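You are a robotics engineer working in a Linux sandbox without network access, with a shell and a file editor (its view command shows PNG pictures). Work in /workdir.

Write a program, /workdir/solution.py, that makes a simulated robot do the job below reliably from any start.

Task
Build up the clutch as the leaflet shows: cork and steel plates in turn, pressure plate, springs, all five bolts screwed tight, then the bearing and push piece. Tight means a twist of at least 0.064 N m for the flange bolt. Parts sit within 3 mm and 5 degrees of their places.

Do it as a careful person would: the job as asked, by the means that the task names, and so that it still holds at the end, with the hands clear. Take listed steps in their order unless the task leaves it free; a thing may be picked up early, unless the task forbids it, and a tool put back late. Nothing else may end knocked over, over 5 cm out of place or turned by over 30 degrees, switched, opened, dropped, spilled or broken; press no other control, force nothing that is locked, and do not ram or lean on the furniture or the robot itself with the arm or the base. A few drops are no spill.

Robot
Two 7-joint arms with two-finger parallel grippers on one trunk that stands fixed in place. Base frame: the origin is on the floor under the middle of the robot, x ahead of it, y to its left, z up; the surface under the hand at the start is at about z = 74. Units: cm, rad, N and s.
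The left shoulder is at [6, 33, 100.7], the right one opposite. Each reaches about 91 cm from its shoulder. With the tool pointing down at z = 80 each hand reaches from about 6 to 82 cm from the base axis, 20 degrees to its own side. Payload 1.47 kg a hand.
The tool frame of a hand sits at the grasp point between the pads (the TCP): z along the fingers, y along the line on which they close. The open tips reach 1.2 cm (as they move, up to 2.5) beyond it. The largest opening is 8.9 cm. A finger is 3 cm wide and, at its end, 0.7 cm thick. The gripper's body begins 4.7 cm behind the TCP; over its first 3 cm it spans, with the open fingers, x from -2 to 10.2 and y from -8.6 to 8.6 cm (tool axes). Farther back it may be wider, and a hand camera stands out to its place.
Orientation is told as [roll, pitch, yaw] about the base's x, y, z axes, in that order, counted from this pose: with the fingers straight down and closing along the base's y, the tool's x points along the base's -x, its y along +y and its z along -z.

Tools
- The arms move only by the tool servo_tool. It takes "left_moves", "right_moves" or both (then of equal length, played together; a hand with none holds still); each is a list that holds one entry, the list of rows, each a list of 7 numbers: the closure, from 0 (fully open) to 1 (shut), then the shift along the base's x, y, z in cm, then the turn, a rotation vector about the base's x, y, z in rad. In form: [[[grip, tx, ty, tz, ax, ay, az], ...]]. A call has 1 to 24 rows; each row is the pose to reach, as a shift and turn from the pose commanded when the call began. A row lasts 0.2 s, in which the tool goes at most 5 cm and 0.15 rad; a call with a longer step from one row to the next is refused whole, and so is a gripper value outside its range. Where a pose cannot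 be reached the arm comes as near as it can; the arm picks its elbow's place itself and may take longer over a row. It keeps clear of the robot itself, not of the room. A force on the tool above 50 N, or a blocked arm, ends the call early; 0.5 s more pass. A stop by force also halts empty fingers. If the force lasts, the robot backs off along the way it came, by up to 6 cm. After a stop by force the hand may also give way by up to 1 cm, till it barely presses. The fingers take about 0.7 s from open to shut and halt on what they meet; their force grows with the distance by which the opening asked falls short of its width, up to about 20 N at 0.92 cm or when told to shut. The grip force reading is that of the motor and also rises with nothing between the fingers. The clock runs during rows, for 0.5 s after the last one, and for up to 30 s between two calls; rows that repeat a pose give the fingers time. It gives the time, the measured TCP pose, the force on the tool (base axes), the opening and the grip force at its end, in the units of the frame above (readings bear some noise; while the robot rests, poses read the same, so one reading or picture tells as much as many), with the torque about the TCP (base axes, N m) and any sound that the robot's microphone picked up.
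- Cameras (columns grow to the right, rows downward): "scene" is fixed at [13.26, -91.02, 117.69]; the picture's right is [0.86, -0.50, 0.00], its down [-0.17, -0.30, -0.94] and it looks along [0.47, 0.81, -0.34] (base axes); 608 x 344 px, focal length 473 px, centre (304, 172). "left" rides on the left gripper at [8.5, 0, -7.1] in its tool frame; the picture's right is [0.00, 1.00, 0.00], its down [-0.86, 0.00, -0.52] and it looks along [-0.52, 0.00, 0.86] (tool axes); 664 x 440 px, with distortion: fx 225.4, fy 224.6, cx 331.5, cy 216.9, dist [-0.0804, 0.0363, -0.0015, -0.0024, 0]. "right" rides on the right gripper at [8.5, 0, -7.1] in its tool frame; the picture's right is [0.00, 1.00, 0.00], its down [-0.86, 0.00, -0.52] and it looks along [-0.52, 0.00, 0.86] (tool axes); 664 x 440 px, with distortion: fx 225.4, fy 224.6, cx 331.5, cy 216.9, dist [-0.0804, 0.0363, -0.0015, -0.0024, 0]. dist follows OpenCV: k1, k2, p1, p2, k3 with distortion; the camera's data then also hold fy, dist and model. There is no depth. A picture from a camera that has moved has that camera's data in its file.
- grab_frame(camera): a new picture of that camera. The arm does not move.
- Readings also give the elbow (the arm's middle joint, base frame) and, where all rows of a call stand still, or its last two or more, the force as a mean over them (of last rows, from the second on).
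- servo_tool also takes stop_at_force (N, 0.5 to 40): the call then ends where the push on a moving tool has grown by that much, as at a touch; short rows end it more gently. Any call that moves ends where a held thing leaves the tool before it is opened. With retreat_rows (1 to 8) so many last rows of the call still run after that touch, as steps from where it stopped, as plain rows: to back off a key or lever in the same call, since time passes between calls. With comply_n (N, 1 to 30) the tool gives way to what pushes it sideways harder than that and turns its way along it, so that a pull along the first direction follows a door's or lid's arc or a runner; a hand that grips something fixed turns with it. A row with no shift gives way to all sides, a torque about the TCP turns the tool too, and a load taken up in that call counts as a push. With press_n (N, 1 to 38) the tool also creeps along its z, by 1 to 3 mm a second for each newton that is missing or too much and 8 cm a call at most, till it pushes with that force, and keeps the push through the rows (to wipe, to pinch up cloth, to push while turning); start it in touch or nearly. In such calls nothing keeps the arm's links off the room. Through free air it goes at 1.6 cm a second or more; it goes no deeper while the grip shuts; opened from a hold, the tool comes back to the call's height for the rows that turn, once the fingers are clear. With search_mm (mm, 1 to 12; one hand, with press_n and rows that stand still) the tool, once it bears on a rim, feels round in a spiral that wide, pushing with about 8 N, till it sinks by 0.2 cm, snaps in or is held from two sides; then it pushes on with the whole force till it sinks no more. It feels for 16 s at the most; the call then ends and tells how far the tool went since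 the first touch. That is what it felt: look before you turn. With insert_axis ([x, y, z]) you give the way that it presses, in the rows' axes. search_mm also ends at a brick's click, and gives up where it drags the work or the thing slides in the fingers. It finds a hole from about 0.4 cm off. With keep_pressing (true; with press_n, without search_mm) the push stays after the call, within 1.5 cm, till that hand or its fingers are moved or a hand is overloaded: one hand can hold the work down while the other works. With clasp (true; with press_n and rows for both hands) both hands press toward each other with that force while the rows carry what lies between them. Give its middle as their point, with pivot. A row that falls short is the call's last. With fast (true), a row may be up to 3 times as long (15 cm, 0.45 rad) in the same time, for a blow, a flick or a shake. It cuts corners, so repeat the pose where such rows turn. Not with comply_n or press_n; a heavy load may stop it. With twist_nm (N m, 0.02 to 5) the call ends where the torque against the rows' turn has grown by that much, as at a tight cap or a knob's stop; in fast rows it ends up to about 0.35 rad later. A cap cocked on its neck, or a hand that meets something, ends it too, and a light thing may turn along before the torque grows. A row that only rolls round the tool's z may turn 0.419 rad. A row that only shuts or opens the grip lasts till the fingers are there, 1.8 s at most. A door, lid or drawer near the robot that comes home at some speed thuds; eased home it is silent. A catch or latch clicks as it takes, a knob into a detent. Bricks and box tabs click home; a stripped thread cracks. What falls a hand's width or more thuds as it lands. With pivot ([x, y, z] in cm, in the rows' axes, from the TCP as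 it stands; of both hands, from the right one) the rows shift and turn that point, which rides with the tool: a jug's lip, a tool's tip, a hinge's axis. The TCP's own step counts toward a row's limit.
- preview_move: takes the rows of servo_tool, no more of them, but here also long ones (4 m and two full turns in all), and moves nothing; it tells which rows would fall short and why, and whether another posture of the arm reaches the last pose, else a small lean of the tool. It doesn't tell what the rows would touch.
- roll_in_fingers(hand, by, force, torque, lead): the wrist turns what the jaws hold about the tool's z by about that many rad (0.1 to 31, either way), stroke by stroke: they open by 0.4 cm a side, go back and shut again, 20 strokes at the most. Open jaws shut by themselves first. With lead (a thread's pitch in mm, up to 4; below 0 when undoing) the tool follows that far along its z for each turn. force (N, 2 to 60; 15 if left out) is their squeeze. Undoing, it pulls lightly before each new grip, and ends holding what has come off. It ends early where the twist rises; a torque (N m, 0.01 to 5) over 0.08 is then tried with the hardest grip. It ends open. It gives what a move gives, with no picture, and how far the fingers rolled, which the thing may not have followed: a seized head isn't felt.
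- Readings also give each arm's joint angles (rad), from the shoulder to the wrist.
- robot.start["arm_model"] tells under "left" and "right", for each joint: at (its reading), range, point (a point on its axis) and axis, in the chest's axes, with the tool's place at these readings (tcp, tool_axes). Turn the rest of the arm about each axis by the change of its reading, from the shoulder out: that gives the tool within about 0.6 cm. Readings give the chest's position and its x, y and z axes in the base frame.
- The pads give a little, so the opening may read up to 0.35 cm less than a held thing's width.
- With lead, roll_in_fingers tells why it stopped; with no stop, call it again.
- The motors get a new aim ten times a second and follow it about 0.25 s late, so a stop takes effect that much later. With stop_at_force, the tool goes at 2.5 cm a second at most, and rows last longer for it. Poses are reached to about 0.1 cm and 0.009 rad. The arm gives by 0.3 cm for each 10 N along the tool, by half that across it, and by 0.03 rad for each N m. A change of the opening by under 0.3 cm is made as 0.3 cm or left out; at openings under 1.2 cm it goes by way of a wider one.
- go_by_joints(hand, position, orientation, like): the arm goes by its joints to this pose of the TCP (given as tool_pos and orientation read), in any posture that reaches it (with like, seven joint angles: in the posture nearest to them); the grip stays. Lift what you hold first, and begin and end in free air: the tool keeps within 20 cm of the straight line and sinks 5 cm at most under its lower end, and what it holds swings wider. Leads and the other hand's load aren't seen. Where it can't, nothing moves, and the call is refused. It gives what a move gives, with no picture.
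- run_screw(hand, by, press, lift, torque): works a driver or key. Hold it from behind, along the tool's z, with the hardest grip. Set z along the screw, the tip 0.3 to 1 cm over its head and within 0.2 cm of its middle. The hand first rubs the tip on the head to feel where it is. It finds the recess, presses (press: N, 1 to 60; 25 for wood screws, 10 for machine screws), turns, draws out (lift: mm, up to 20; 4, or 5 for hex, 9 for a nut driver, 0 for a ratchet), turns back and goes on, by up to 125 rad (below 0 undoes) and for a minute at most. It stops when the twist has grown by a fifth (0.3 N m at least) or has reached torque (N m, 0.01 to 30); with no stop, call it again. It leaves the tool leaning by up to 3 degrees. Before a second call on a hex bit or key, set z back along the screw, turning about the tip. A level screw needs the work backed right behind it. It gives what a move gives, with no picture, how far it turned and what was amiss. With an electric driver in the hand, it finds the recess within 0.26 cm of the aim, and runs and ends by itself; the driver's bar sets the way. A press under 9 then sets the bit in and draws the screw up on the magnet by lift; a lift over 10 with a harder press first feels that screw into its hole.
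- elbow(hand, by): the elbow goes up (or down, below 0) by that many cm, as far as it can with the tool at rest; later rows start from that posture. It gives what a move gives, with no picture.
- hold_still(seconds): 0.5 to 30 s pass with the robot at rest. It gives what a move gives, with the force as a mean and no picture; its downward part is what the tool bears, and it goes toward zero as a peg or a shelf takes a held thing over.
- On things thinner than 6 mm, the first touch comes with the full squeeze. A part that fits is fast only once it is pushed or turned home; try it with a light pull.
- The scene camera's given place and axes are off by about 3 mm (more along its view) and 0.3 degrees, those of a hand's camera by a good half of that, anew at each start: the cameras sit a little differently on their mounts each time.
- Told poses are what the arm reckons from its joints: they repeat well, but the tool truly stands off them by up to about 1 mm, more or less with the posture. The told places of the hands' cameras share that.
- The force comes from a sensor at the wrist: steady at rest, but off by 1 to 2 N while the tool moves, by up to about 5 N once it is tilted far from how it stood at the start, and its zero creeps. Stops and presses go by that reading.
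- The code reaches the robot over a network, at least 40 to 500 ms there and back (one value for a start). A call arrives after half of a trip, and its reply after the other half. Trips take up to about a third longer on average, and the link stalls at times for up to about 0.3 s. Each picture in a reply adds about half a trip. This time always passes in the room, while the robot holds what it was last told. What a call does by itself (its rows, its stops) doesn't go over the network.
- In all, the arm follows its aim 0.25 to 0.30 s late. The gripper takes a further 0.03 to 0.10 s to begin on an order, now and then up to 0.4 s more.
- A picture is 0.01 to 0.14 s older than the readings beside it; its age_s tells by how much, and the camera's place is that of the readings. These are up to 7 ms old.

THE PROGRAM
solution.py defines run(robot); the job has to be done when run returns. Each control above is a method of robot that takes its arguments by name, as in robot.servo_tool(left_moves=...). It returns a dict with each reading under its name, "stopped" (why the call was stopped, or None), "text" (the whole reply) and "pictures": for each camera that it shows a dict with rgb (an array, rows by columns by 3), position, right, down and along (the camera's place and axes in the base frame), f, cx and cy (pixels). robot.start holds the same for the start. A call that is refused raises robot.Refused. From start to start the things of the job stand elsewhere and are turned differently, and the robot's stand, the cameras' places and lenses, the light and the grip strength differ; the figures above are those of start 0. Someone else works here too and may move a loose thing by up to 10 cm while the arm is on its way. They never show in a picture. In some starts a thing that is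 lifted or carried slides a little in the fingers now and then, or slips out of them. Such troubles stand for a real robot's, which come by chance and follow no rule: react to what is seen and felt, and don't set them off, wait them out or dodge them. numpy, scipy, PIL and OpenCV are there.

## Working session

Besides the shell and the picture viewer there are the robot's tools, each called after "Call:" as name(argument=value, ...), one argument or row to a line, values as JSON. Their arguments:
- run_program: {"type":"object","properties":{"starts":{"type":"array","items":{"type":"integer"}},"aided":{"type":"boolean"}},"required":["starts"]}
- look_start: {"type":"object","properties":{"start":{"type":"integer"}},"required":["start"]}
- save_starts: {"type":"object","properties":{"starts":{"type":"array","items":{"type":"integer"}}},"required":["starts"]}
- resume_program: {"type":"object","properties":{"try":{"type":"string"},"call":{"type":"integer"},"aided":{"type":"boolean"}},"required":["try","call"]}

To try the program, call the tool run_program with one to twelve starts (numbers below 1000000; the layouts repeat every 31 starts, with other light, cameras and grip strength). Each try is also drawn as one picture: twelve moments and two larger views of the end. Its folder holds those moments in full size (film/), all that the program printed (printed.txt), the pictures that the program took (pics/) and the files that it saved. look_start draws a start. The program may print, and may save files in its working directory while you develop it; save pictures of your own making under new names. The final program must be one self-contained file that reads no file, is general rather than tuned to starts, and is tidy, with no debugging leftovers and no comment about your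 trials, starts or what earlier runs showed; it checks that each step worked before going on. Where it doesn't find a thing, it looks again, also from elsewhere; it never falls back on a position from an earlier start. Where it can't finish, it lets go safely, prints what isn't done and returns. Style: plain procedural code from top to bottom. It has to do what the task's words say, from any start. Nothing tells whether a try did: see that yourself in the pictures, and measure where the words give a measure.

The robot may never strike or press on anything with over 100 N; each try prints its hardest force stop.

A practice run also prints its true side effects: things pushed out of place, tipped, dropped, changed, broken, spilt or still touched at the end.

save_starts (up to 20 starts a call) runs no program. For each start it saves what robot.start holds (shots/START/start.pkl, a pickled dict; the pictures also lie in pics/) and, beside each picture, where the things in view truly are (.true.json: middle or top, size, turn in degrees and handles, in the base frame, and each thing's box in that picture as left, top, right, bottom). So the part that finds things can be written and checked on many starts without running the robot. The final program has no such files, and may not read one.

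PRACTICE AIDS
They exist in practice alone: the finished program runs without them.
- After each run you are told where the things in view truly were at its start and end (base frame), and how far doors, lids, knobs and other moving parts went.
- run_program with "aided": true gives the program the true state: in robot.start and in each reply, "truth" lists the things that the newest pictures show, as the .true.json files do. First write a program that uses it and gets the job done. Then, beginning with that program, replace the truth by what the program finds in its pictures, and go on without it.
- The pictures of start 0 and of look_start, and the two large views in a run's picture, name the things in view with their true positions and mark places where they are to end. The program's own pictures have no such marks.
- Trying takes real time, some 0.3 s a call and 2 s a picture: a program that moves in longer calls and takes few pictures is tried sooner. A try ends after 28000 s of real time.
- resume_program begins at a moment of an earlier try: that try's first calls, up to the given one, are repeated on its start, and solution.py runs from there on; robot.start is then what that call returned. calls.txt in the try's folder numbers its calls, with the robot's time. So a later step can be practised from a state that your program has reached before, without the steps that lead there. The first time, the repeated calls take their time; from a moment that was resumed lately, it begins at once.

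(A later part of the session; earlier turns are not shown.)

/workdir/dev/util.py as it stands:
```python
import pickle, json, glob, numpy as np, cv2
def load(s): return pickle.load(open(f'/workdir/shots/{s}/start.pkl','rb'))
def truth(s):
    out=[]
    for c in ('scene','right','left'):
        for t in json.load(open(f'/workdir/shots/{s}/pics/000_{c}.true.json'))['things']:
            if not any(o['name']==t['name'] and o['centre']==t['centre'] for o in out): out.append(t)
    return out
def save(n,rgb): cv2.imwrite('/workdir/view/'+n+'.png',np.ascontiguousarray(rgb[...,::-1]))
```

View /workdir/view/s0_scene.png

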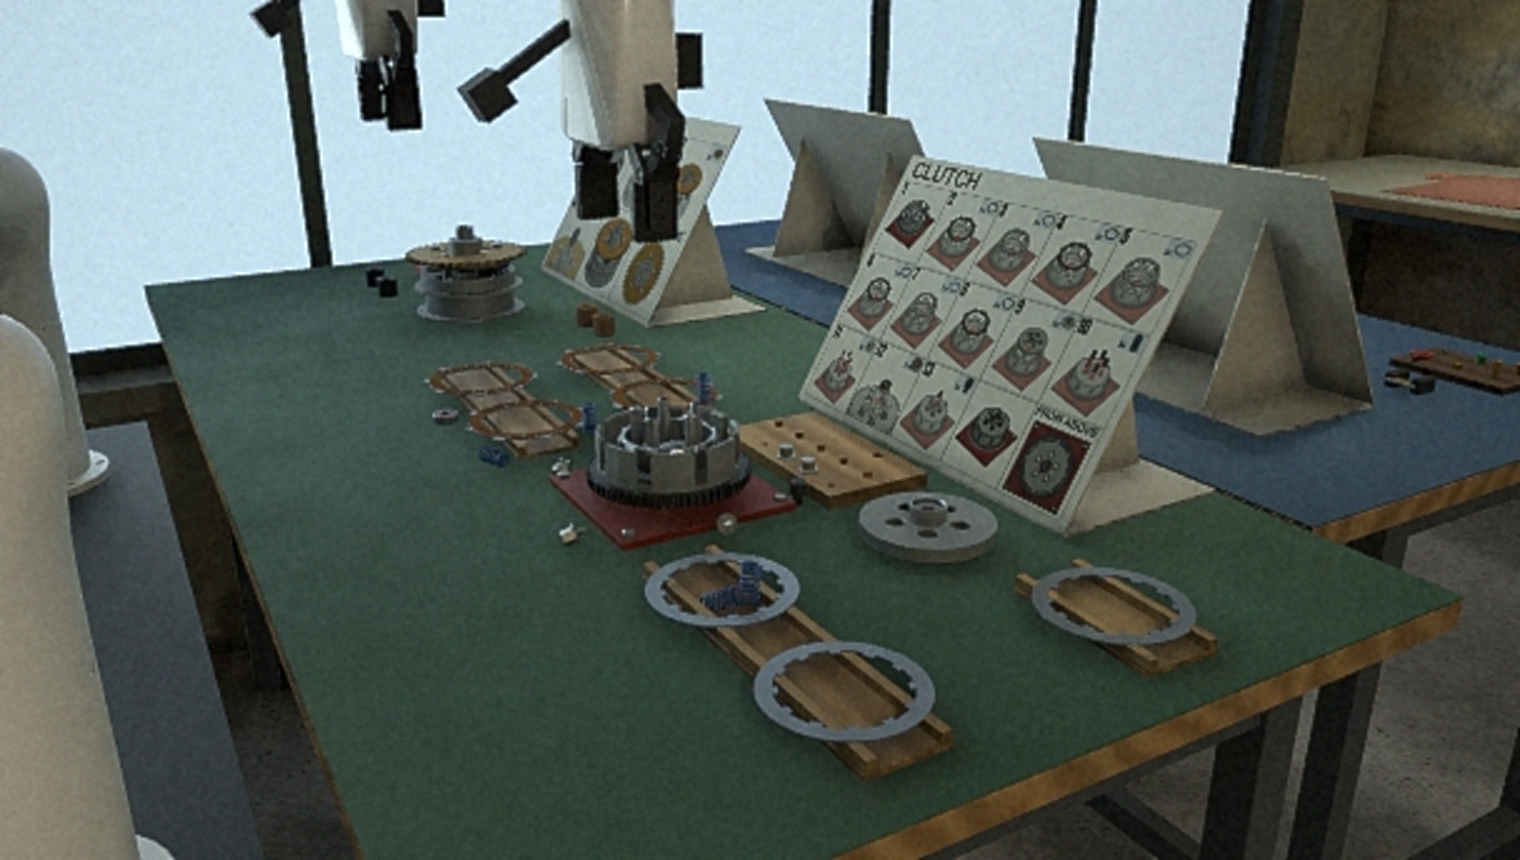

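View /workdir/view/s0_right.png

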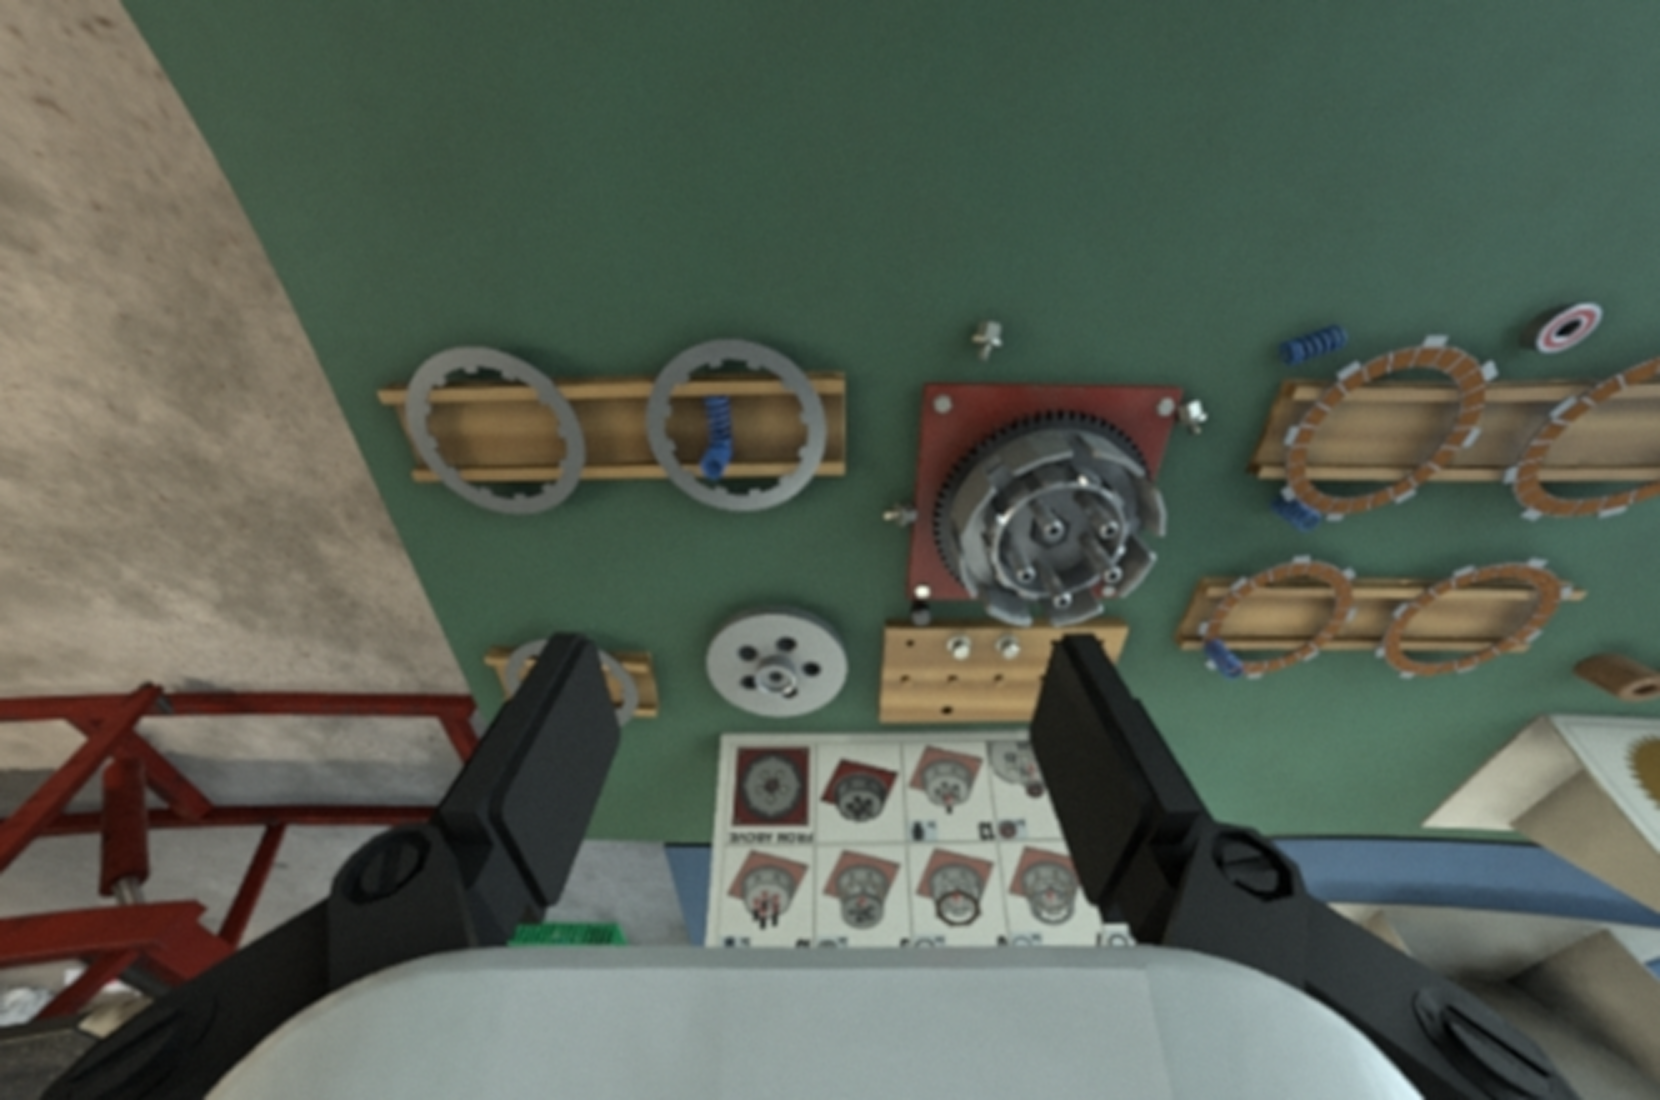

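```bash
cd /workdir/dev; python3 -c "
from util import *
for s in range(31):
    T=truth(s); d=load(s)
    f=lambda n:' '.join('(%.0f,%.0f,%.1f t%d)'%(*t['centre'],t['tilt']) for t in T if t['name']==n)
    print(s,'SPR',f('clutch spring'),'| B',f('flange bolt'),'| P',f('push piece'),'| BR',f('release bearing'),'| PP',f('pressure plate'))
print(set(t['name'] for s in range(31) for t in truth(s)))
for s in range(31):
    T=truth(s); d=load(s)
    f=lambda n:' '.join('(%.0f,%.0f,%.1f t%d)'%(*t['centre'],t['tilt']) for t in T if t['name']==n)
    print(s,'C',f('cork friction plate'),'| S',f('steel clutch plate'))
"
python3 -c "
from util import *
for k in range(0,31,16):
    ims=[]
    for s in range(k,k+16):
        if s<31:
            im=load(s)['pictures']['right']['rgb'][60:330,60:660].copy(); cv2.putText(im,str(s),(5,20),0,0.7,(255,255,0),2)
        else: im=im*0
        ims.append(im)
    save('all_%d'%k,np.vstack([np.hstack(ims[i:i+3] if i+3<=16 else ims[i:]+[im*0]*2) for i in range(0,16,3)]))
"
```

```text
0 SPR (69,18,77.3 t0) (52,-22,76.1 t0) (57,19,75.6 t0) (45,16,74.7 t90) (50,-22,75.2 t90) | B (50,10,74.9 t104) | P (66,-8,75.2 t0) | BR (44,30,74.5 t180) | PP (72,-19,75.6 t0)
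1 SPR (54,-37,77.1 t9) (73,-4,75.6 t50) (70,-49,74.7 t90) (58,-32,75.6 t0) (46,-42,75.6 t0) | B (69,-7,75.5 t0) | P (77,-19,75.4 t0) | BR (74,18,75.7 t42) | PP (69,-33,75.6 t0)
2 SPR (54,2,76.5 t61) (71,-47,75.0 t102) (66,-27,75.6 t0) (77,6,75.6 t0) (71,-3,75.2 t90) | B (69,-12,75.5 t0) | P (77,-24,75.4 t0) | BR (70,7,75.0 t0) | PP (70,-39,75.6 t0)
3 SPR (41,8,75.6 t0) (64,9,74.9 t98) (47,-19,75.6 t0) (72,9,75.7 t109) (82,14,75.6 t0) | B (69,-2,75.5 t0) | P (77,-14,75.4 t0) | BR (62,21,74.5 t0) | PP (72,-29,75.6 t0)
4 SPR (80,28,75.6 t0) (66,-4,75.6 t0) (59,-8,76.4 t0) (78,-8,77.0 t0) (51,-37,77.2 t0) | B (43,4,74.9 t108) | P (77,-4,75.4 t0) | BR (52,-8,75.3 t0) | PP (68,-20,75.6 t0)
5 SPR (59,13,76.4 t0) (52,33,76.1 t0) (59,39,75.6 t0) (51,26,75.2 t90) (50,-3,74.7 t90) | B (49,12,74.9 t108) | P (82,1,75.4 t0) | BR (76,35,74.5 t0) | PP (73,-15,75.6 t0)
6 SPR (46,-10,75.6 t0) (66,27,75.6 t0) (60,8,76.4 t0) (57,-26,75.6 t0) (54,-20,75.9 t117) | B (69,8,75.5 t0) | P (77,-4,75.4 t0) | BR (49,29,75.9 t0) | PP (72,-19,75.6 t0)
7 SPR (79,25,75.6 t0) (65,28,74.7 t90) (51,13,74.7 t90) (43,-27,75.6 t0) (47,-22,75.2 t90) | B (69,8,75.5 t0) | P (59,-9,75.2 t0) | BR (77,-6,75.9 t0) | PP (72,-19,75.6 t0)
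8 SPR (46,18,76.1 t0) (77,23,75.6 t0) (81,27,75.6 t0) (73,26,76.1 t0) (54,-28,76.1 t0) | B (69,8,75.5 t0) | P (77,-4,75.4 t0) | BR (72,32,75.0 t0) | PP (72,-19,75.6 t0)
9 SPR (48,5,75.6 t0) (52,1,77.0 t0) (78,3,74.7 t90) (66,-42,75.6 t0) (51,-28,75.6 t0) | B (90,14,74.9 t108) | P (52,-14,75.2 t0) | BR (59,-30,76.1 t0) | PP (76,-34,75.6 t0)
10 SPR (44,20,75.6 t0) (55,28,75.6 t0) (77,25,75.6 t0) (59,10,75.6 t0) (83,-32,77.2 t0) | B (69,8,75.5 t0) | P (77,-4,75.4 t0) | BR (72,32,75.5 t31) | PP (72,-19,75.6 t0)
11 SPR (69,-6,77.0 t0) (82,17,75.6 t0) (63,-47,75.6 t0) (78,-19,77.0 t0) (71,-48,77.2 t0) | B (40,-16,74.9 t108) | P (56,-24,75.2 t0) | BR (55,11,76.2 t14) | PP (72,-34,75.6 t0)
12 SPR (51,14,75.6 t0) (47,-16,75.6 t0) (61,14,75.6 t0) (50,-2,75.6 t0) (65,8,75.6 t0) | B (33,-7,74.9 t108) | P (77,-19,75.4 t0) | BR (67,-8,75.3 t116) | PP (72,-34,75.6 t0)
13 SPR (46,-0,75.6 t0) (82,14,75.6 t0) (52,-23,76.4 t0) (79,-48,76.1 t0) (78,-17,77.0 t0) | B (69,-7,75.5 t0) | P (47,-19,75.2 t0) | BR (64,16,75.3 t90) | PP (72,-34,75.6 t0)
14 SPR (48,1,75.6 t0) (70,8,76.1 t0) (66,4,75.0 t99) (76,3,74.7 t90) (75,-7,77.0 t0) | B (69,-2,75.5 t0) | P (77,-14,75.4 t0) | BR (81,17,74.5 t0) | PP (64,-30,75.6 t0)
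15 SPR (50,3,75.6 t0) (50,-2,74.7 t90) (65,-22,74.7 t90) (57,-29,76.1 t0) (64,-42,75.6 t0) | B (63,-19,75.4 t90) | P (82,-14,75.4 t0) | BR (83,17,74.5 t180) | PP (76,-29,75.6 t0)
16 SPR (48,18,75.6 t0) (61,24,75.6 t0) (54,-34,75.2 t90) (73,15,75.6 t0) (70,-18,76.4 t0) | B (74,-7,75.5 t0) | P (57,-6,75.2 t0) | BR (41,11,74.5 t180) | PP (73,-34,75.6 t0)
17 SPR (59,1,74.7 t90) (78,-16,77.0 t0) (48,18,77.0 t0) (80,-46,77.2 t0) (48,7,75.2 t90) | B (69,-2,75.5 t0) | P (61,-19,75.2 t0) | BR (45,4,76.2 t0) | PP (72,-29,75.6 t0)
18 SPR (80,21,75.6 t0) (63,7,75.2 t90) (45,6,75.7 t109) (58,13,75.6 t0) (85,-53,75.6 t0) | B (69,-7,75.5 t0) | P (47,-20,75.2 t0) | BR (38,10,75.3 t90) | PP (68,-34,75.6 t0)
19 SPR (64,-1,74.7 t90) (79,-46,75.6 t0) (46,-25,75.6 t0) (60,-5,75.6 t0) (46,-4,75.6 t0) | B (69,-7,75.5 t0) | P (77,-19,75.4 t0) | BR (77,9,75.2 t49) | PP (72,-34,75.6 t0)
20 SPR (81,12,75.6 t0) (65,8,75.6 t0) (59,-34,77.2 t0) (62,-30,75.6 t0) (49,-50,76.1 t0) | B (58,-1,74.9 t108) | P (66,-20,75.2 t0) | BR (41,-18,74.5 t0) | PP (70,-35,75.6 t0)
21 SPR (68,2,74.7 t90) (47,4,76.1 t0) (54,-36,76.1 t0) (56,14,74.7 t90) (46,-36,74.7 t90) | B (69,-7,75.5 t0) | P (47,-12,75.2 t0) | BR (44,-0,76.1 t13) | PP (72,-34,75.6 t0)
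22 SPR (52,35,75.2 t90) (68,30,76.1 t0) (59,25,75.6 t0) (54,-15,75.6 t0) (68,-37,77.2 t0) | B (69,8,75.5 t0) | P (76,-4,75.4 t0) | BR (81,-25,74.5 t0) | PP (70,-19,75.6 t0)
23 SPR (76,-22,77.0 t0) (71,-4,75.5 t51) (54,-29,74.7 t90) (52,-38,77.1 t11) (76,-9,77.0 t0) | B (69,-7,75.5 t0) | P (41,-14,75.2 t0) | BR (70,16,76.2 t0) | PP (72,-34,75.6 t0)
24 SPR (71,32,75.2 t90) (44,23,75.6 t0) (71,14,75.2 t90) (56,-33,75.6 t0) (51,16,76.1 t0) | B (69,3,75.5 t0) | P (77,-9,75.4 t0) | BR (60,9,74.5 t0) | PP (72,-24,75.6 t0)
25 SPR (70,20,75.2 t90) (61,7,75.5 t90) (49,9,75.6 t0) (60,-14,75.6 t0) (50,-24,77.2 t0) | B (69,8,75.5 t0) | P (51,-10,75.2 t0) | BR (64,-7,75.6 t16) | PP (72,-19,75.6 t0)
26 SPR (56,17,74.7 t90) (59,0,75.6 t0) (48,-38,75.2 t90) (71,-9,77.0 t0) (52,6,77.3 t0) | B (69,-2,75.5 t0) | P (47,-12,75.2 t0) | BR (76,-2,75.9 t0) | PP (66,-30,75.6 t0)
27 SPR (60,7,76.4 t0) (62,-1,76.1 t0) (68,27,74.7 t90) (84,-22,75.2 t90) (67,0,74.7 t90) | B (64,5,74.9 t108) | P (61,24,75.2 t0) | BR (78,32,75.0 t0) | PP (76,-4,75.6 t0)
28 SPR (76,29,74.7 t90) (76,18,75.2 t90) (59,-43,74.7 t90) (55,-5,74.7 t90) (62,-26,74.7 t90) | B (44,-4,74.9 t108) | P (71,-10,75.2 t0) | BR (76,2,75.0 t0) | PP (76,-34,75.6 t0)
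29 SPR (65,-33,77.2 t0) (78,2,75.8 t111) (52,-32,74.7 t90) (56,-21,76.4 t0) (71,-14,75.3 t65) | B (74,-7,75.5 t0) | P (71,-24,75.2 t0) | BR (73,16,76.2 t0) | PP (76,-34,75.6 t0)
30 SPR (60,7,74.7 t90) (75,31,75.2 t90) (70,-10,75.5 t90) (66,-40,74.7 t90) (66,-44,75.6 t0) | B (60,-15,74.8 t56) | P (71,-2,75.2 t0) | BR (46,5,74.5 t0) | PP (76,-24,75.6 t0)
{'clutch spring', 'pressure plate', 'cork friction plate', 'release bearing', 'steel clutch plate', 'push piece', 'flange bolt'}
0 C (51,23,75.5 t0) (51,39,75.5 t0) (67,22,75.5 t0) (67,38,75.5 t0) | S (51,-21,75.5 t0) (51,-37,75.5 t0) (74,-37,75.5 t0)
1 C (47,3,75.5 t0) (43,19,75.5 t0) (72,4,75.5 t0) (72,20,75.5 t0) | S (51,-36,75.5 t0) (50,-52,75.5 t0) (77,-52,75.5 t0)
2 C (50,3,75.5 t0) (47,18,75.5 t0) (72,-1,75.5 t0) (72,15,75.5 t0) | S (52,-41,75.5 t0) (54,-57,75.5 t0) (71,-55,75.5 t0)
3 C (49,10,75.5 t0) (51,26,75.5 t0) (72,9,75.5 t0) (72,25,75.5 t0) | S (56,-29,75.5 t0) (54,-45,75.5 t0) (72,-45,75.5 t0)
4 C (48,21,75.5 t0) (46,37,75.5 t0) (72,19,75.5 t0) (72,35,75.5 t0) | S (51,-20,75.5 t0) (46,-35,75.5 t0) (76,-35,75.5 t0)
5 C (51,26,75.5 t0) (51,42,75.5 t0) (67,26,75.5 t0) (67,42,75.5 t0) | S (54,-13,75.5 t0) (54,-29,75.5 t0) (82,-32,75.5 t0)
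6 C (53,22,75.5 t0) (51,38,75.5 t0) (72,19,75.5 t0) (72,35,75.5 t0) | S (52,-21,75.5 t0) (52,-37,75.5 t0) (72,-35,75.5 t0)
7 C (49,22,75.5 t0) (50,38,75.5 t0) (72,19,75.5 t0) (72,35,75.5 t0) | S (47,-20,75.5 t0) (47,-36,75.5 t0) (66,-36,75.5 t0)
8 C (44,21,75.5 t0) (45,37,75.5 t0) (72,19,75.5 t0) (71,35,75.5 t0) | S (57,-21,75.5 t0) (54,-36,75.5 t0) (72,-36,75.5 t0)
9 C (55,5,75.5 t0) (52,20,75.5 t0) (73,8,75.5 t0) (72,24,75.5 t0) | S (61,-34,75.5 t0) (59,-50,75.5 t0) (77,-51,75.5 t0)
10 C (52,21,75.5 t0) (46,36,75.5 t0) (72,19,75.5 t0) (72,35,75.5 t0) | S (51,-20,75.5 t0) (54,-35,75.5 t0) (80,-36,75.5 t0)
11 C (51,6,75.5 t0) (55,22,75.5 t0) (72,4,75.5 t0) (72,20,75.5 t0) | S (57,-36,75.5 t0) (56,-52,75.5 t0) (72,-52,75.5 t0)
12 C (56,4,75.5 t0) (56,20,75.5 t0) (72,4,75.5 t0) (72,20,75.5 t0) | S (56,-34,75.5 t0) (56,-50,75.5 t0) (72,-53,75.5 t0)
13 C (56,4,75.5 t0) (56,20,75.5 t0) (72,4,75.5 t0) (72,20,75.5 t0) | S (57,-36,75.5 t0) (56,-52,75.5 t0) (78,-51,75.5 t0)
14 C (55,11,75.5 t0) (53,26,75.5 t0) (72,9,75.5 t0) (72,25,75.5 t0) | S (48,-31,75.5 t0) (48,-47,75.5 t0) (75,-45,75.5 t0)
15 C (61,11,75.5 t0) (60,27,75.5 t0) (76,9,75.5 t0) (76,25,75.5 t0) | S (59,-29,75.5 t0) (57,-45,75.5 t0) (72,-47,75.5 t0)
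16 C (50,11,75.5 t0) (55,26,75.5 t0) (66,7,75.5 t0) (70,22,75.5 t0) | S (54,-35,75.5 t0) (49,-50,75.5 t0) (71,-53,75.5 t0)
17 C (48,9,75.5 t0) (44,24,75.5 t0) (70,10,75.5 t0) (70,26,75.5 t0) | S (46,-30,75.5 t0) (53,-44,75.5 t0) (75,-47,75.5 t0)
18 C (44,5,75.5 t0) (40,21,75.5 t0) (63,6,75.5 t0) (62,22,75.5 t0) | S (48,-35,75.5 t0) (51,-51,75.5 t0) (77,-52,75.5 t0)
19 C (46,7,75.5 t0) (45,23,75.5 t0) (72,4,75.5 t0) (72,20,75.5 t0) | S (52,-35,75.5 t0) (53,-51,75.5 t0) (71,-51,75.5 t0)
20 C (41,2,75.5 t0) (46,18,75.5 t0) (72,4,75.5 t0) (72,20,75.5 t0) | S (54,-35,75.5 t0) (50,-51,75.5 t0) (78,-50,75.5 t0)
21 C (45,4,75.5 t0) (39,18,75.5 t0) (65,11,75.5 t0) (62,27,75.5 t0) | S (54,-36,75.5 t0) (51,-52,75.5 t0) (73,-53,75.5 t0)
22 C (52,21,75.5 t0) (52,37,75.5 t0) (68,22,75.5 t0) (68,38,75.5 t0) | S (48,-19,75.5 t0) (51,-35,75.5 t0) (73,-37,75.5 t0)
23 C (50,7,75.5 t0) (49,23,75.5 t0) (72,4,75.5 t0) (71,20,75.5 t0) | S (49,-36,75.5 t0) (51,-51,75.5 t0) (77,-50,75.5 t0)
24 C (50,15,75.5 t0) (52,31,75.5 t0) (72,14,75.5 t0) (72,30,75.5 t0) | S (51,-25,75.5 t0) (49,-40,75.5 t0) (69,-42,75.5 t0)
25 C (48,23,75.5 t0) (53,38,75.5 t0) (72,19,75.5 t0) (72,35,75.5 t0) | S (55,-20,75.5 t0) (52,-36,75.5 t0) (73,-36,75.5 t0)
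26 C (50,10,75.5 t0) (51,26,75.5 t0) (71,12,75.5 t0) (70,28,75.5 t0) | S (50,-29,75.5 t0) (47,-44,75.5 t0) (73,-45,75.5 t0)
27 C (58,38,75.5 t0) (54,54,75.5 t0) (76,34,75.5 t0) (76,50,75.5 t0) | S (60,-4,75.5 t0) (60,-20,75.5 t0) (84,-21,75.5 t0)
28 C (60,2,75.5 t0) (60,18,75.5 t0) (76,4,75.5 t0) (76,20,75.5 t0) | S (51,-35,75.5 t0) (56,-50,75.5 t0) (83,-51,75.5 t0)
29 C (53,7,75.5 t0) (59,22,75.5 t0) (76,4,75.5 t0) (76,20,75.5 t0) | S (60,-34,75.5 t0) (60,-50,75.5 t0) (79,-50,75.5 t0)
30 C (58,16,75.5 t0) (55,32,75.5 t0) (76,17,75.5 t0) (74,32,75.5 t0) | S (58,-25,75.5 t0) (57,-41,75.5 t0) (73,-41,75.5 t0)
```

View /workdir/view/all_0.png

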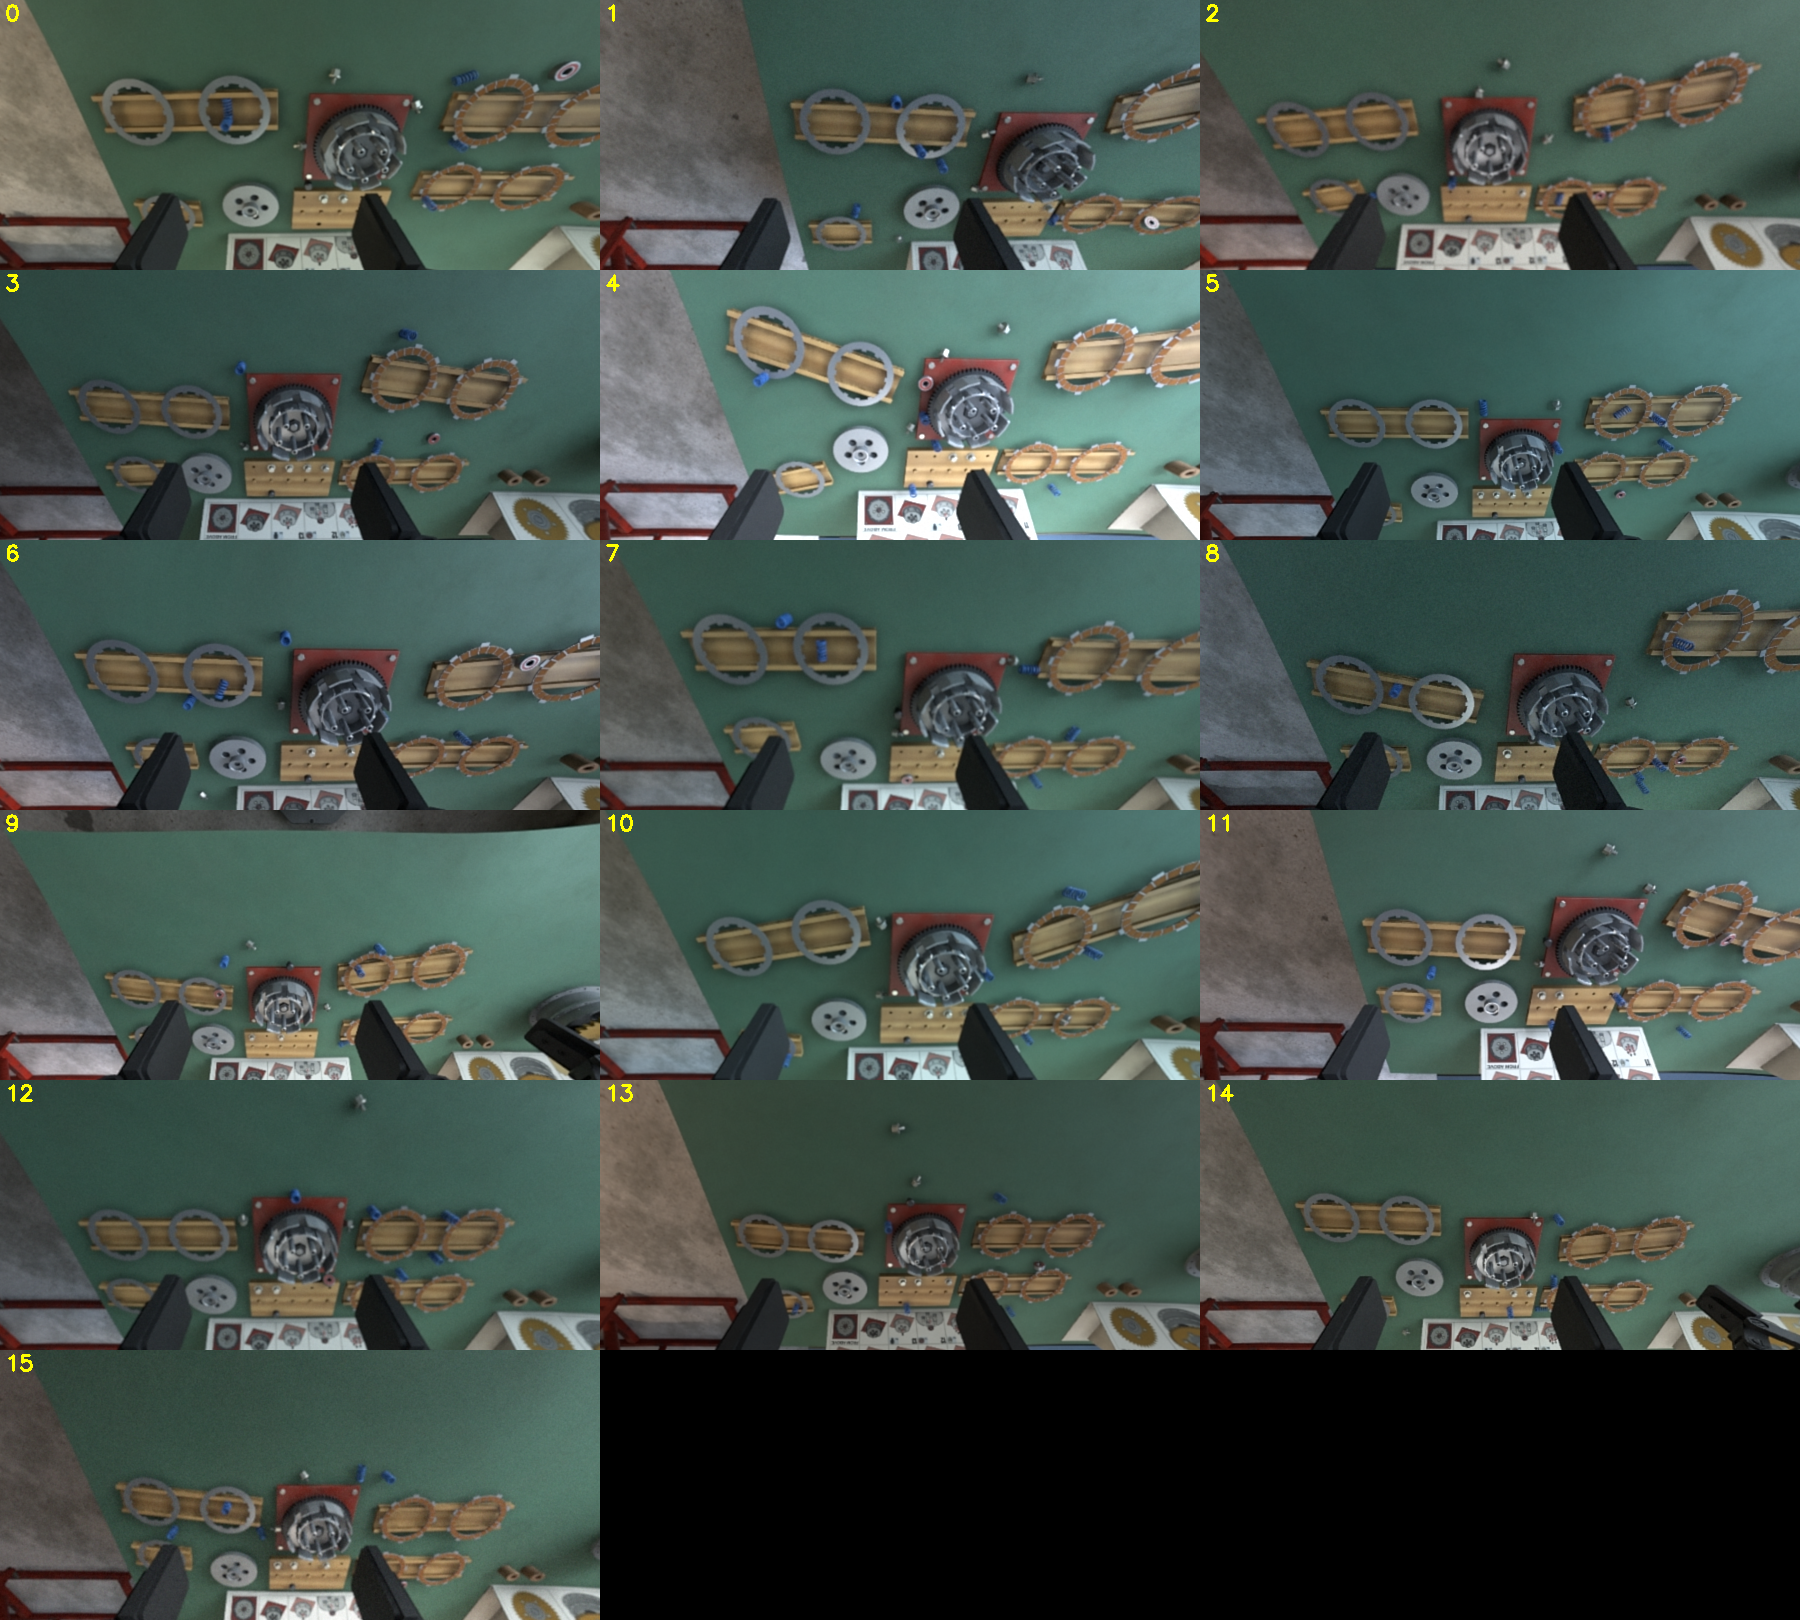

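```bash
cd /workdir; cat > dev/base.py <<'EOF'
import numpy as np, cv2, pickle, time
from scipy.spatial.transform import Rotation as Rot
R0 = np.diag([-1., 1., -1.])
S = {}
def rz(a): return Rot.from_rotvec([0,0,a]).as_matrix()
def ry(a): return Rot.from_rotvec([0,a,0]).as_matrix()
def rx(a): return Rot.from_rotvec([a,0,0]).as_matrix()
def init(robot):
    S['robot']=robot; S['r']=robot.start; S['grip']={'left':0.,'right':0.}; S['n']=0
def upd(r):
    if 'left_tool_pos' in r or 'right_tool_pos' in r: S['r']={**S['r'],**r}
    return r
def pose(h):
    r=S['r']; return np.array(r[h+'_tool_pos']), Rot.from_euler('xyz',r[h+'_orientation']).as_matrix()@R0
def move(h,p=None,R=None,grip=None,step=4.,astep=.14,hold=0,**kw):
    p0,Ra=pose(h)
    p=p0 if p is None else np.array(p,float); R=Ra if R is None else R
    if grip is not None: S['grip'][h]=grip
    d=p-p0; w=Rot.from_matrix(R@Ra.T).as_rotvec()
    n=int(max(1,np.ceil(np.linalg.norm(d)/step),np.ceil(np.linalg.norm(w)/astep)))
    k=0
    while k<n:
        m=min(24-hold,n-k)
        rows=[[S['grip'][h],*(d*(i+1)/n),*(w*(i+1)/n)] for i in range(m)]
        k+=m
        if k==n: rows+=[rows[-1]]*hold
        r=upd(S['robot'].servo_tool(**{h+'_moves':[[[float(x) for x in row] for row in rows]]},**kw))
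        if r['stopped']: print('stopped',r['stopped']); break
    return r
def shot(h,name=''):
    r=S['robot'].grab_frame(camera=h)
    pic=r['pictures'][h]
    pickle.dump({'pic':pic,'r':{k:v for k,v in S['r'].items() if k not in('pictures',)},'truth':r.get('truth')},open('p%03d_%s_%s.pkl'%(S['n'],h,name),'wb')); S['n']+=1
    return pic
CAM=np.array([8.5,0,-7.1]); 
def look(h,target,dist,yaw=0.,pitch=0.,name=''):
    R=rz(yaw)@ry(pitch)@R0
    al=R@np.array([-.52,0,.854])
    p=np.array(target)-al*dist-R@CAM
    r=move(h,p,R); 
    print(name,p.round(1),pose(h)[0],r['stopped'])
    return shot(h,name)
EOF
cat dev/base.py > solution.py; cat >> solution.py <<'EOF'
def run(robot):
    init(robot)
    print(robot.start.get('truth'))
    r=move('left',[40,35,107]); print(r['text'], r.keys(), r['pictures'].keys())
    r=robot.grab_frame(camera='left'); print(r['text'],r.keys())
    look('right',[86,-4,86],30,0,-0.3,'leaf')
    for y in (-13,-3,7):
        look('right',[85,y,81],21,0,-0.3,'leaf')
    for y in (7,-3,-13):
        look('right',[89,y,89],21,0,-0.3,'leaf')
    look('right',[57,1,80],24,0,0.,'bask')
    look('right',[57,1,80],19,0,0.54,'bask')
    look('right',[57,1,80],19,0,0.3,'bask')
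    look('right',[57,1,80],21,0,-0.3,'bask')
    look('right',[57,1,80],21,1.2,0,'bask')
    look('right',[57,1,80],21,-1.2,0,'bask')
    look('right',[71.5,-19,76],20,0,0.,'pp')
    look('right',[71.5,-19,76],16,0,0.54,'pp')
    look('right',[51,-36.7,75.5],16,0,0.54,'steel')
    look('right',[46,-2,75],17,0,0.,'bolt')
    look('right',[70,-3,76],18,0,0.3,'tray')
    move('right',[45,-30,100],R0)
    look('left',[51,38.6,75.5],16,0,0.54,'cork')
    look('left',[44.4,30.4,75],17,0,0.,'bearing')
    look('left',[45,16,75],17,0,0.,'spring')
    move('left',[45,25,100],R0)
    for g in (0,.2,.4,.6,.7,.8,.85,.9,.95,1.):
        r=move('left',grip=g,hold=3); print(g,r['left_finger_gap'],r['left_gripper_force']); shot('left','g'); shot('scene','g')
EOF
```

```text
(no output)
```

Call:
run_program(
  starts=[0],
  aided=true,
)

```text
start 0: the program ran to its end; ended at 89 s after 76 calls; force stops 2, the hardest at 73 N; side effects: none; picture: runs/004_start0/film.png
truly, at the start (base frame, cm): cork friction plate middle [50.9, 22.6, 75.5], turned -91.0 degrees; steel clutch plate middle [50.8, -20.7, 75.5], turned -78.0 degrees; cork friction plate middle [51.1, 38.6, 75.5], turned -65.0 degrees; steel clutch plate middle [51.1, -36.7, 75.5], turned -56.0 degrees; cork friction plate middle [66.9, 22.4, 75.5], turned -39.0 degrees; steel clutch plate middle [74.4, -37.2, 75.5], turned -37.0 degrees; cork friction plate middle [67.1, 38.4, 75.5], turned -13.0 degrees; pressure plate middle [71.5, -19.0, 75.6], turned -73.0 degrees; clutch spring middle [69.4, 17.7, 77.3], turned 104.0 degrees; clutch spring middle [52.5, -22.0, 76.1], turned -119.0 degrees; clutch spring middle [56.6, 19.3, 75.6], turned -111.0 degrees; clutch spring middle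 [45.1, 16.0, 74.7], turned -158.0 degrees; clutch spring middle [50.1, -21.8, 75.2], turned 91.0 degrees; release bearing middle [44.4, 30.4, 74.5], turned 103.0 degrees; push piece middle [65.7, -7.5, 75.2], turned -9.0 degrees; flange bolt middle [49.9, 9.5, 74.9], turned 118.0 degrees
truly, at the end (base frame, cm): cork friction plate middle [50.9, 22.6, 75.5], turned -91.0 degrees; steel clutch plate middle [50.8, -20.7, 75.5], turned -78.0 degrees; cork friction plate middle [51.1, 38.6, 75.5], turned -65.0 degrees; steel clutch plate middle [51.1, -36.7, 75.5], turned -56.0 degrees; cork friction plate middle [66.9, 22.4, 75.5], turned -39.0 degrees; steel clutch plate middle [74.4, -37.2, 75.5], turned -37.0 degrees; cork friction plate middle [67.1, 38.4, 75.5], turned -13.0 degrees; pressure plate middle [71.5, -19.0, 75.6], turned -73.0 degrees; clutch spring middle [69.4, 17.7, 77.3], turned 104.0 degrees; clutch spring middle [52.5, -22.0, 76.1], turned -119.0 degrees; clutch spring middle [56.6, 19.3, 75.6], turned -111.0 degrees; clutch spring middle [45.1, 16.0, 74.7], turned -158.0 degrees; clutch spring middle [50.1, -21.8, 75.2], turned 91.0 degrees; release bearing middle [44.4, 30.4, 74.5], turned 103.0 degrees; push piece middle [65.7, -7.5, 75.2], turned -9.0 degrees; flange bolt middle [49.9, 9.5, 74.9], turned 118.0 degrees
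88
right_gripper_force: 0.1
right_joint angles: [1.765, -0.351, -1.175, 1.962, -0.333, 1.332, -2.447]
right_elbow: [12.31, -40.09, 128.92]
left joints allow a turn about the tool's z of: [1.222, -6.283]
chest position: [-0.01, -0.01, 100.7]
chest axes: [[1.0, 0.0, 0.0001], [0.0, 1.0, 0.0001], [-0.0001, -0.0001, 1.0]] dict_keys(['stopped', 'text', 'time', 'left_tool_pos', 'left_orientation', 'left_contact_force', 'left_ft_torque', 'left_finger_gap', 'left_gripper_force', 'left_joint angles', 'left_elbow', 'right_tool_pos', 'right_orientation', 'right_contact_force', 'right_ft_torque', 'right_finger_gap', 'right_gripper_force', 'right_joint angles', 'right_elbow', "left joints allow a turn about the tool's z of", 'chest position', 'chest axes', 'truth', 'pictures']) dict_keys([])
taken dict_keys(['stopped', 'text', 'taken', 'truth', 'pictures'])
leaf [ 73.7  -4.  101.6] [ 73.72  -3.92 101.64] None
leaf [ 79.5 -13.   90.6] [ 79.49 -13.02  90.71] None
leaf [79.5 -3.  90.6] [79.27 -6.42 90.5 ] None
leaf [79.5  7.  90.6] [79.2  -6.13 90.48] None
leaf [83.5  7.  98.6] [79.18 -6.13 90.54] None
leaf [83.5 -3.  98.6] [79.15 -6.01 90.76] None
leaf [ 83.5 -13.   98.6] [79.33 -6.7  91.32] None
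bask [53.   1.  93.4] [52.97  1.04 93.48] None
bask [60.5  1.  88.5] [58.29  1.02 90.  ] None
bask [58.4  1.  89.1] [58.42  0.99 89.12] None
bask [51.5  1.  89.6] [51.49  0.91 89.57] None
bask [56.1 -1.3 90.8] [56.05 -1.21 90.67] None
bask [56.1  3.3 90.8] [56.02  3.22 90.94] None
pp [ 69.6 -19.   86. ] [ 69.55 -18.92  85.89] None
pp [ 75.  -19.   81.5] [ 71.41 -18.98  84.49] None
steel [ 54.5 -36.7  81. ] [ 54.48 -36.64  81.06] None
bolt [45.7 -2.  82.4] [45.72 -2.06 82.39] None
stopped stopped in row 5 (right hand): the force on the tool passed its limit at 73 N (the readings are from after the stop); the commanded pose is now the measured one
tray [71.6 -3.  84.2] [55.74 -2.19 82.96] stopped in row 5 (right hand): the force on the tool passed its limit at 73 N (the readings are from after the stop); the commanded pose is now the measured one
stopped stopped in row 2 (right hand): the force on the tool passed its limit at 54 N (the readings are from after the stop); the commanded pose is now the measured one
cork [54.5 38.6 81. ] [54.55 38.66 81.02] None
bearing [44.1 30.4 82.4] [44.03 30.38 82.44] None
spring [44.7 16.  82.4] [44.65 16.01 82.41] None
0 8.88 0.0
0.2 7.08 0.1
0.4 5.28 0.1
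0.6 3.6 0.0
0.7 2.67 0.0
0.8 1.8 0.0
0.85 1.27 0.1
0.9 0.95 0.0
0.95 0.53 0.1
1.0 0.0 15.1
```

```bash
cd /workdir; ls runs/004_start0 runs/004_start0/pics | head -70; cat >> dev/util.py <<'EOF'
def pk(run,pat): return [pickle.load(open(f,'rb')) for f in sorted(glob.glob(f'/workdir/runs/{run}*/**/{pat}',recursive=True))]
def up(im,k): return cv2.resize(im,None,fx=k,fy=k,interpolation=cv2.INTER_CUBIC)
def grid(ims,n):
    h=max(i.shape[0] for i in ims); w=max(i.shape[1] for i in ims)
    ims=[np.pad(i,((0,h-i.shape[0]),(0,w-i.shape[1]),(0,0))) for i in ims]
    ims=ims+[ims[0]*0]*(-len(ims)%n)
    return np.vstack([np.hstack(ims[i:i+n]) for i in range(0,len(ims),n)])
EOF
cd dev; python3 -c "
from util import *
P=pk('004','p*leaf.pkl')
save('a',grid([up(P[i]['pic']['rgb'][::-1,::-1][60:],1.5) for i in (0,1,2,6)],2))
"
```

```text
runs/004_start0:
calls.txt
film
film.png
p000_right_leaf.pkl
p001_right_leaf.pkl
p002_right_leaf.pkl
p003_right_leaf.pkl
p004_right_leaf.pkl
p005_right_leaf.pkl
p006_right_leaf.pkl
p007_right_bask.pkl
p008_right_bask.pkl
p009_right_bask.pkl
p010_right_bask.pkl
p011_right_bask.pkl
p012_right_bask.pkl
p013_right_pp.pkl
p014_right_pp.pkl
p015_right_steel.pkl
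p016_right_bolt.pkl
p017_right_tray.pkl
p018_left_cork.pkl
p019_left_bearing.pkl
p020_left_spring.pkl
p021_left_g.pkl
p022_scene_g.pkl
p023_left_g.pkl
p024_scene_g.pkl
p025_left_g.pkl
p026_scene_g.pkl
p027_left_g.pkl
p028_scene_g.pkl
p029_left_g.pkl
p030_scene_g.pkl
p031_left_g.pkl
p032_scene_g.pkl
p033_left_g.pkl
p034_scene_g.pkl
p035_left_g.pkl
p036_scene_g.pkl
p037_left_g.pkl
p038_scene_g.pkl
p039_left_g.pkl
p040_scene_g.pkl
pics
printed.txt
solution.py

runs/004_start0/pics:
000_left.json
000_left.png
000_right.json
000_right.png
000_scene.json
000_scene.png
002_left.json
002_left.png
005_right.json
005_right.png
007_right.json
007_right.png
009_right.json
009_right.png
012_right.json
012_right.png
014_right.json
014_right.png
017_right.json
017_right.png
```

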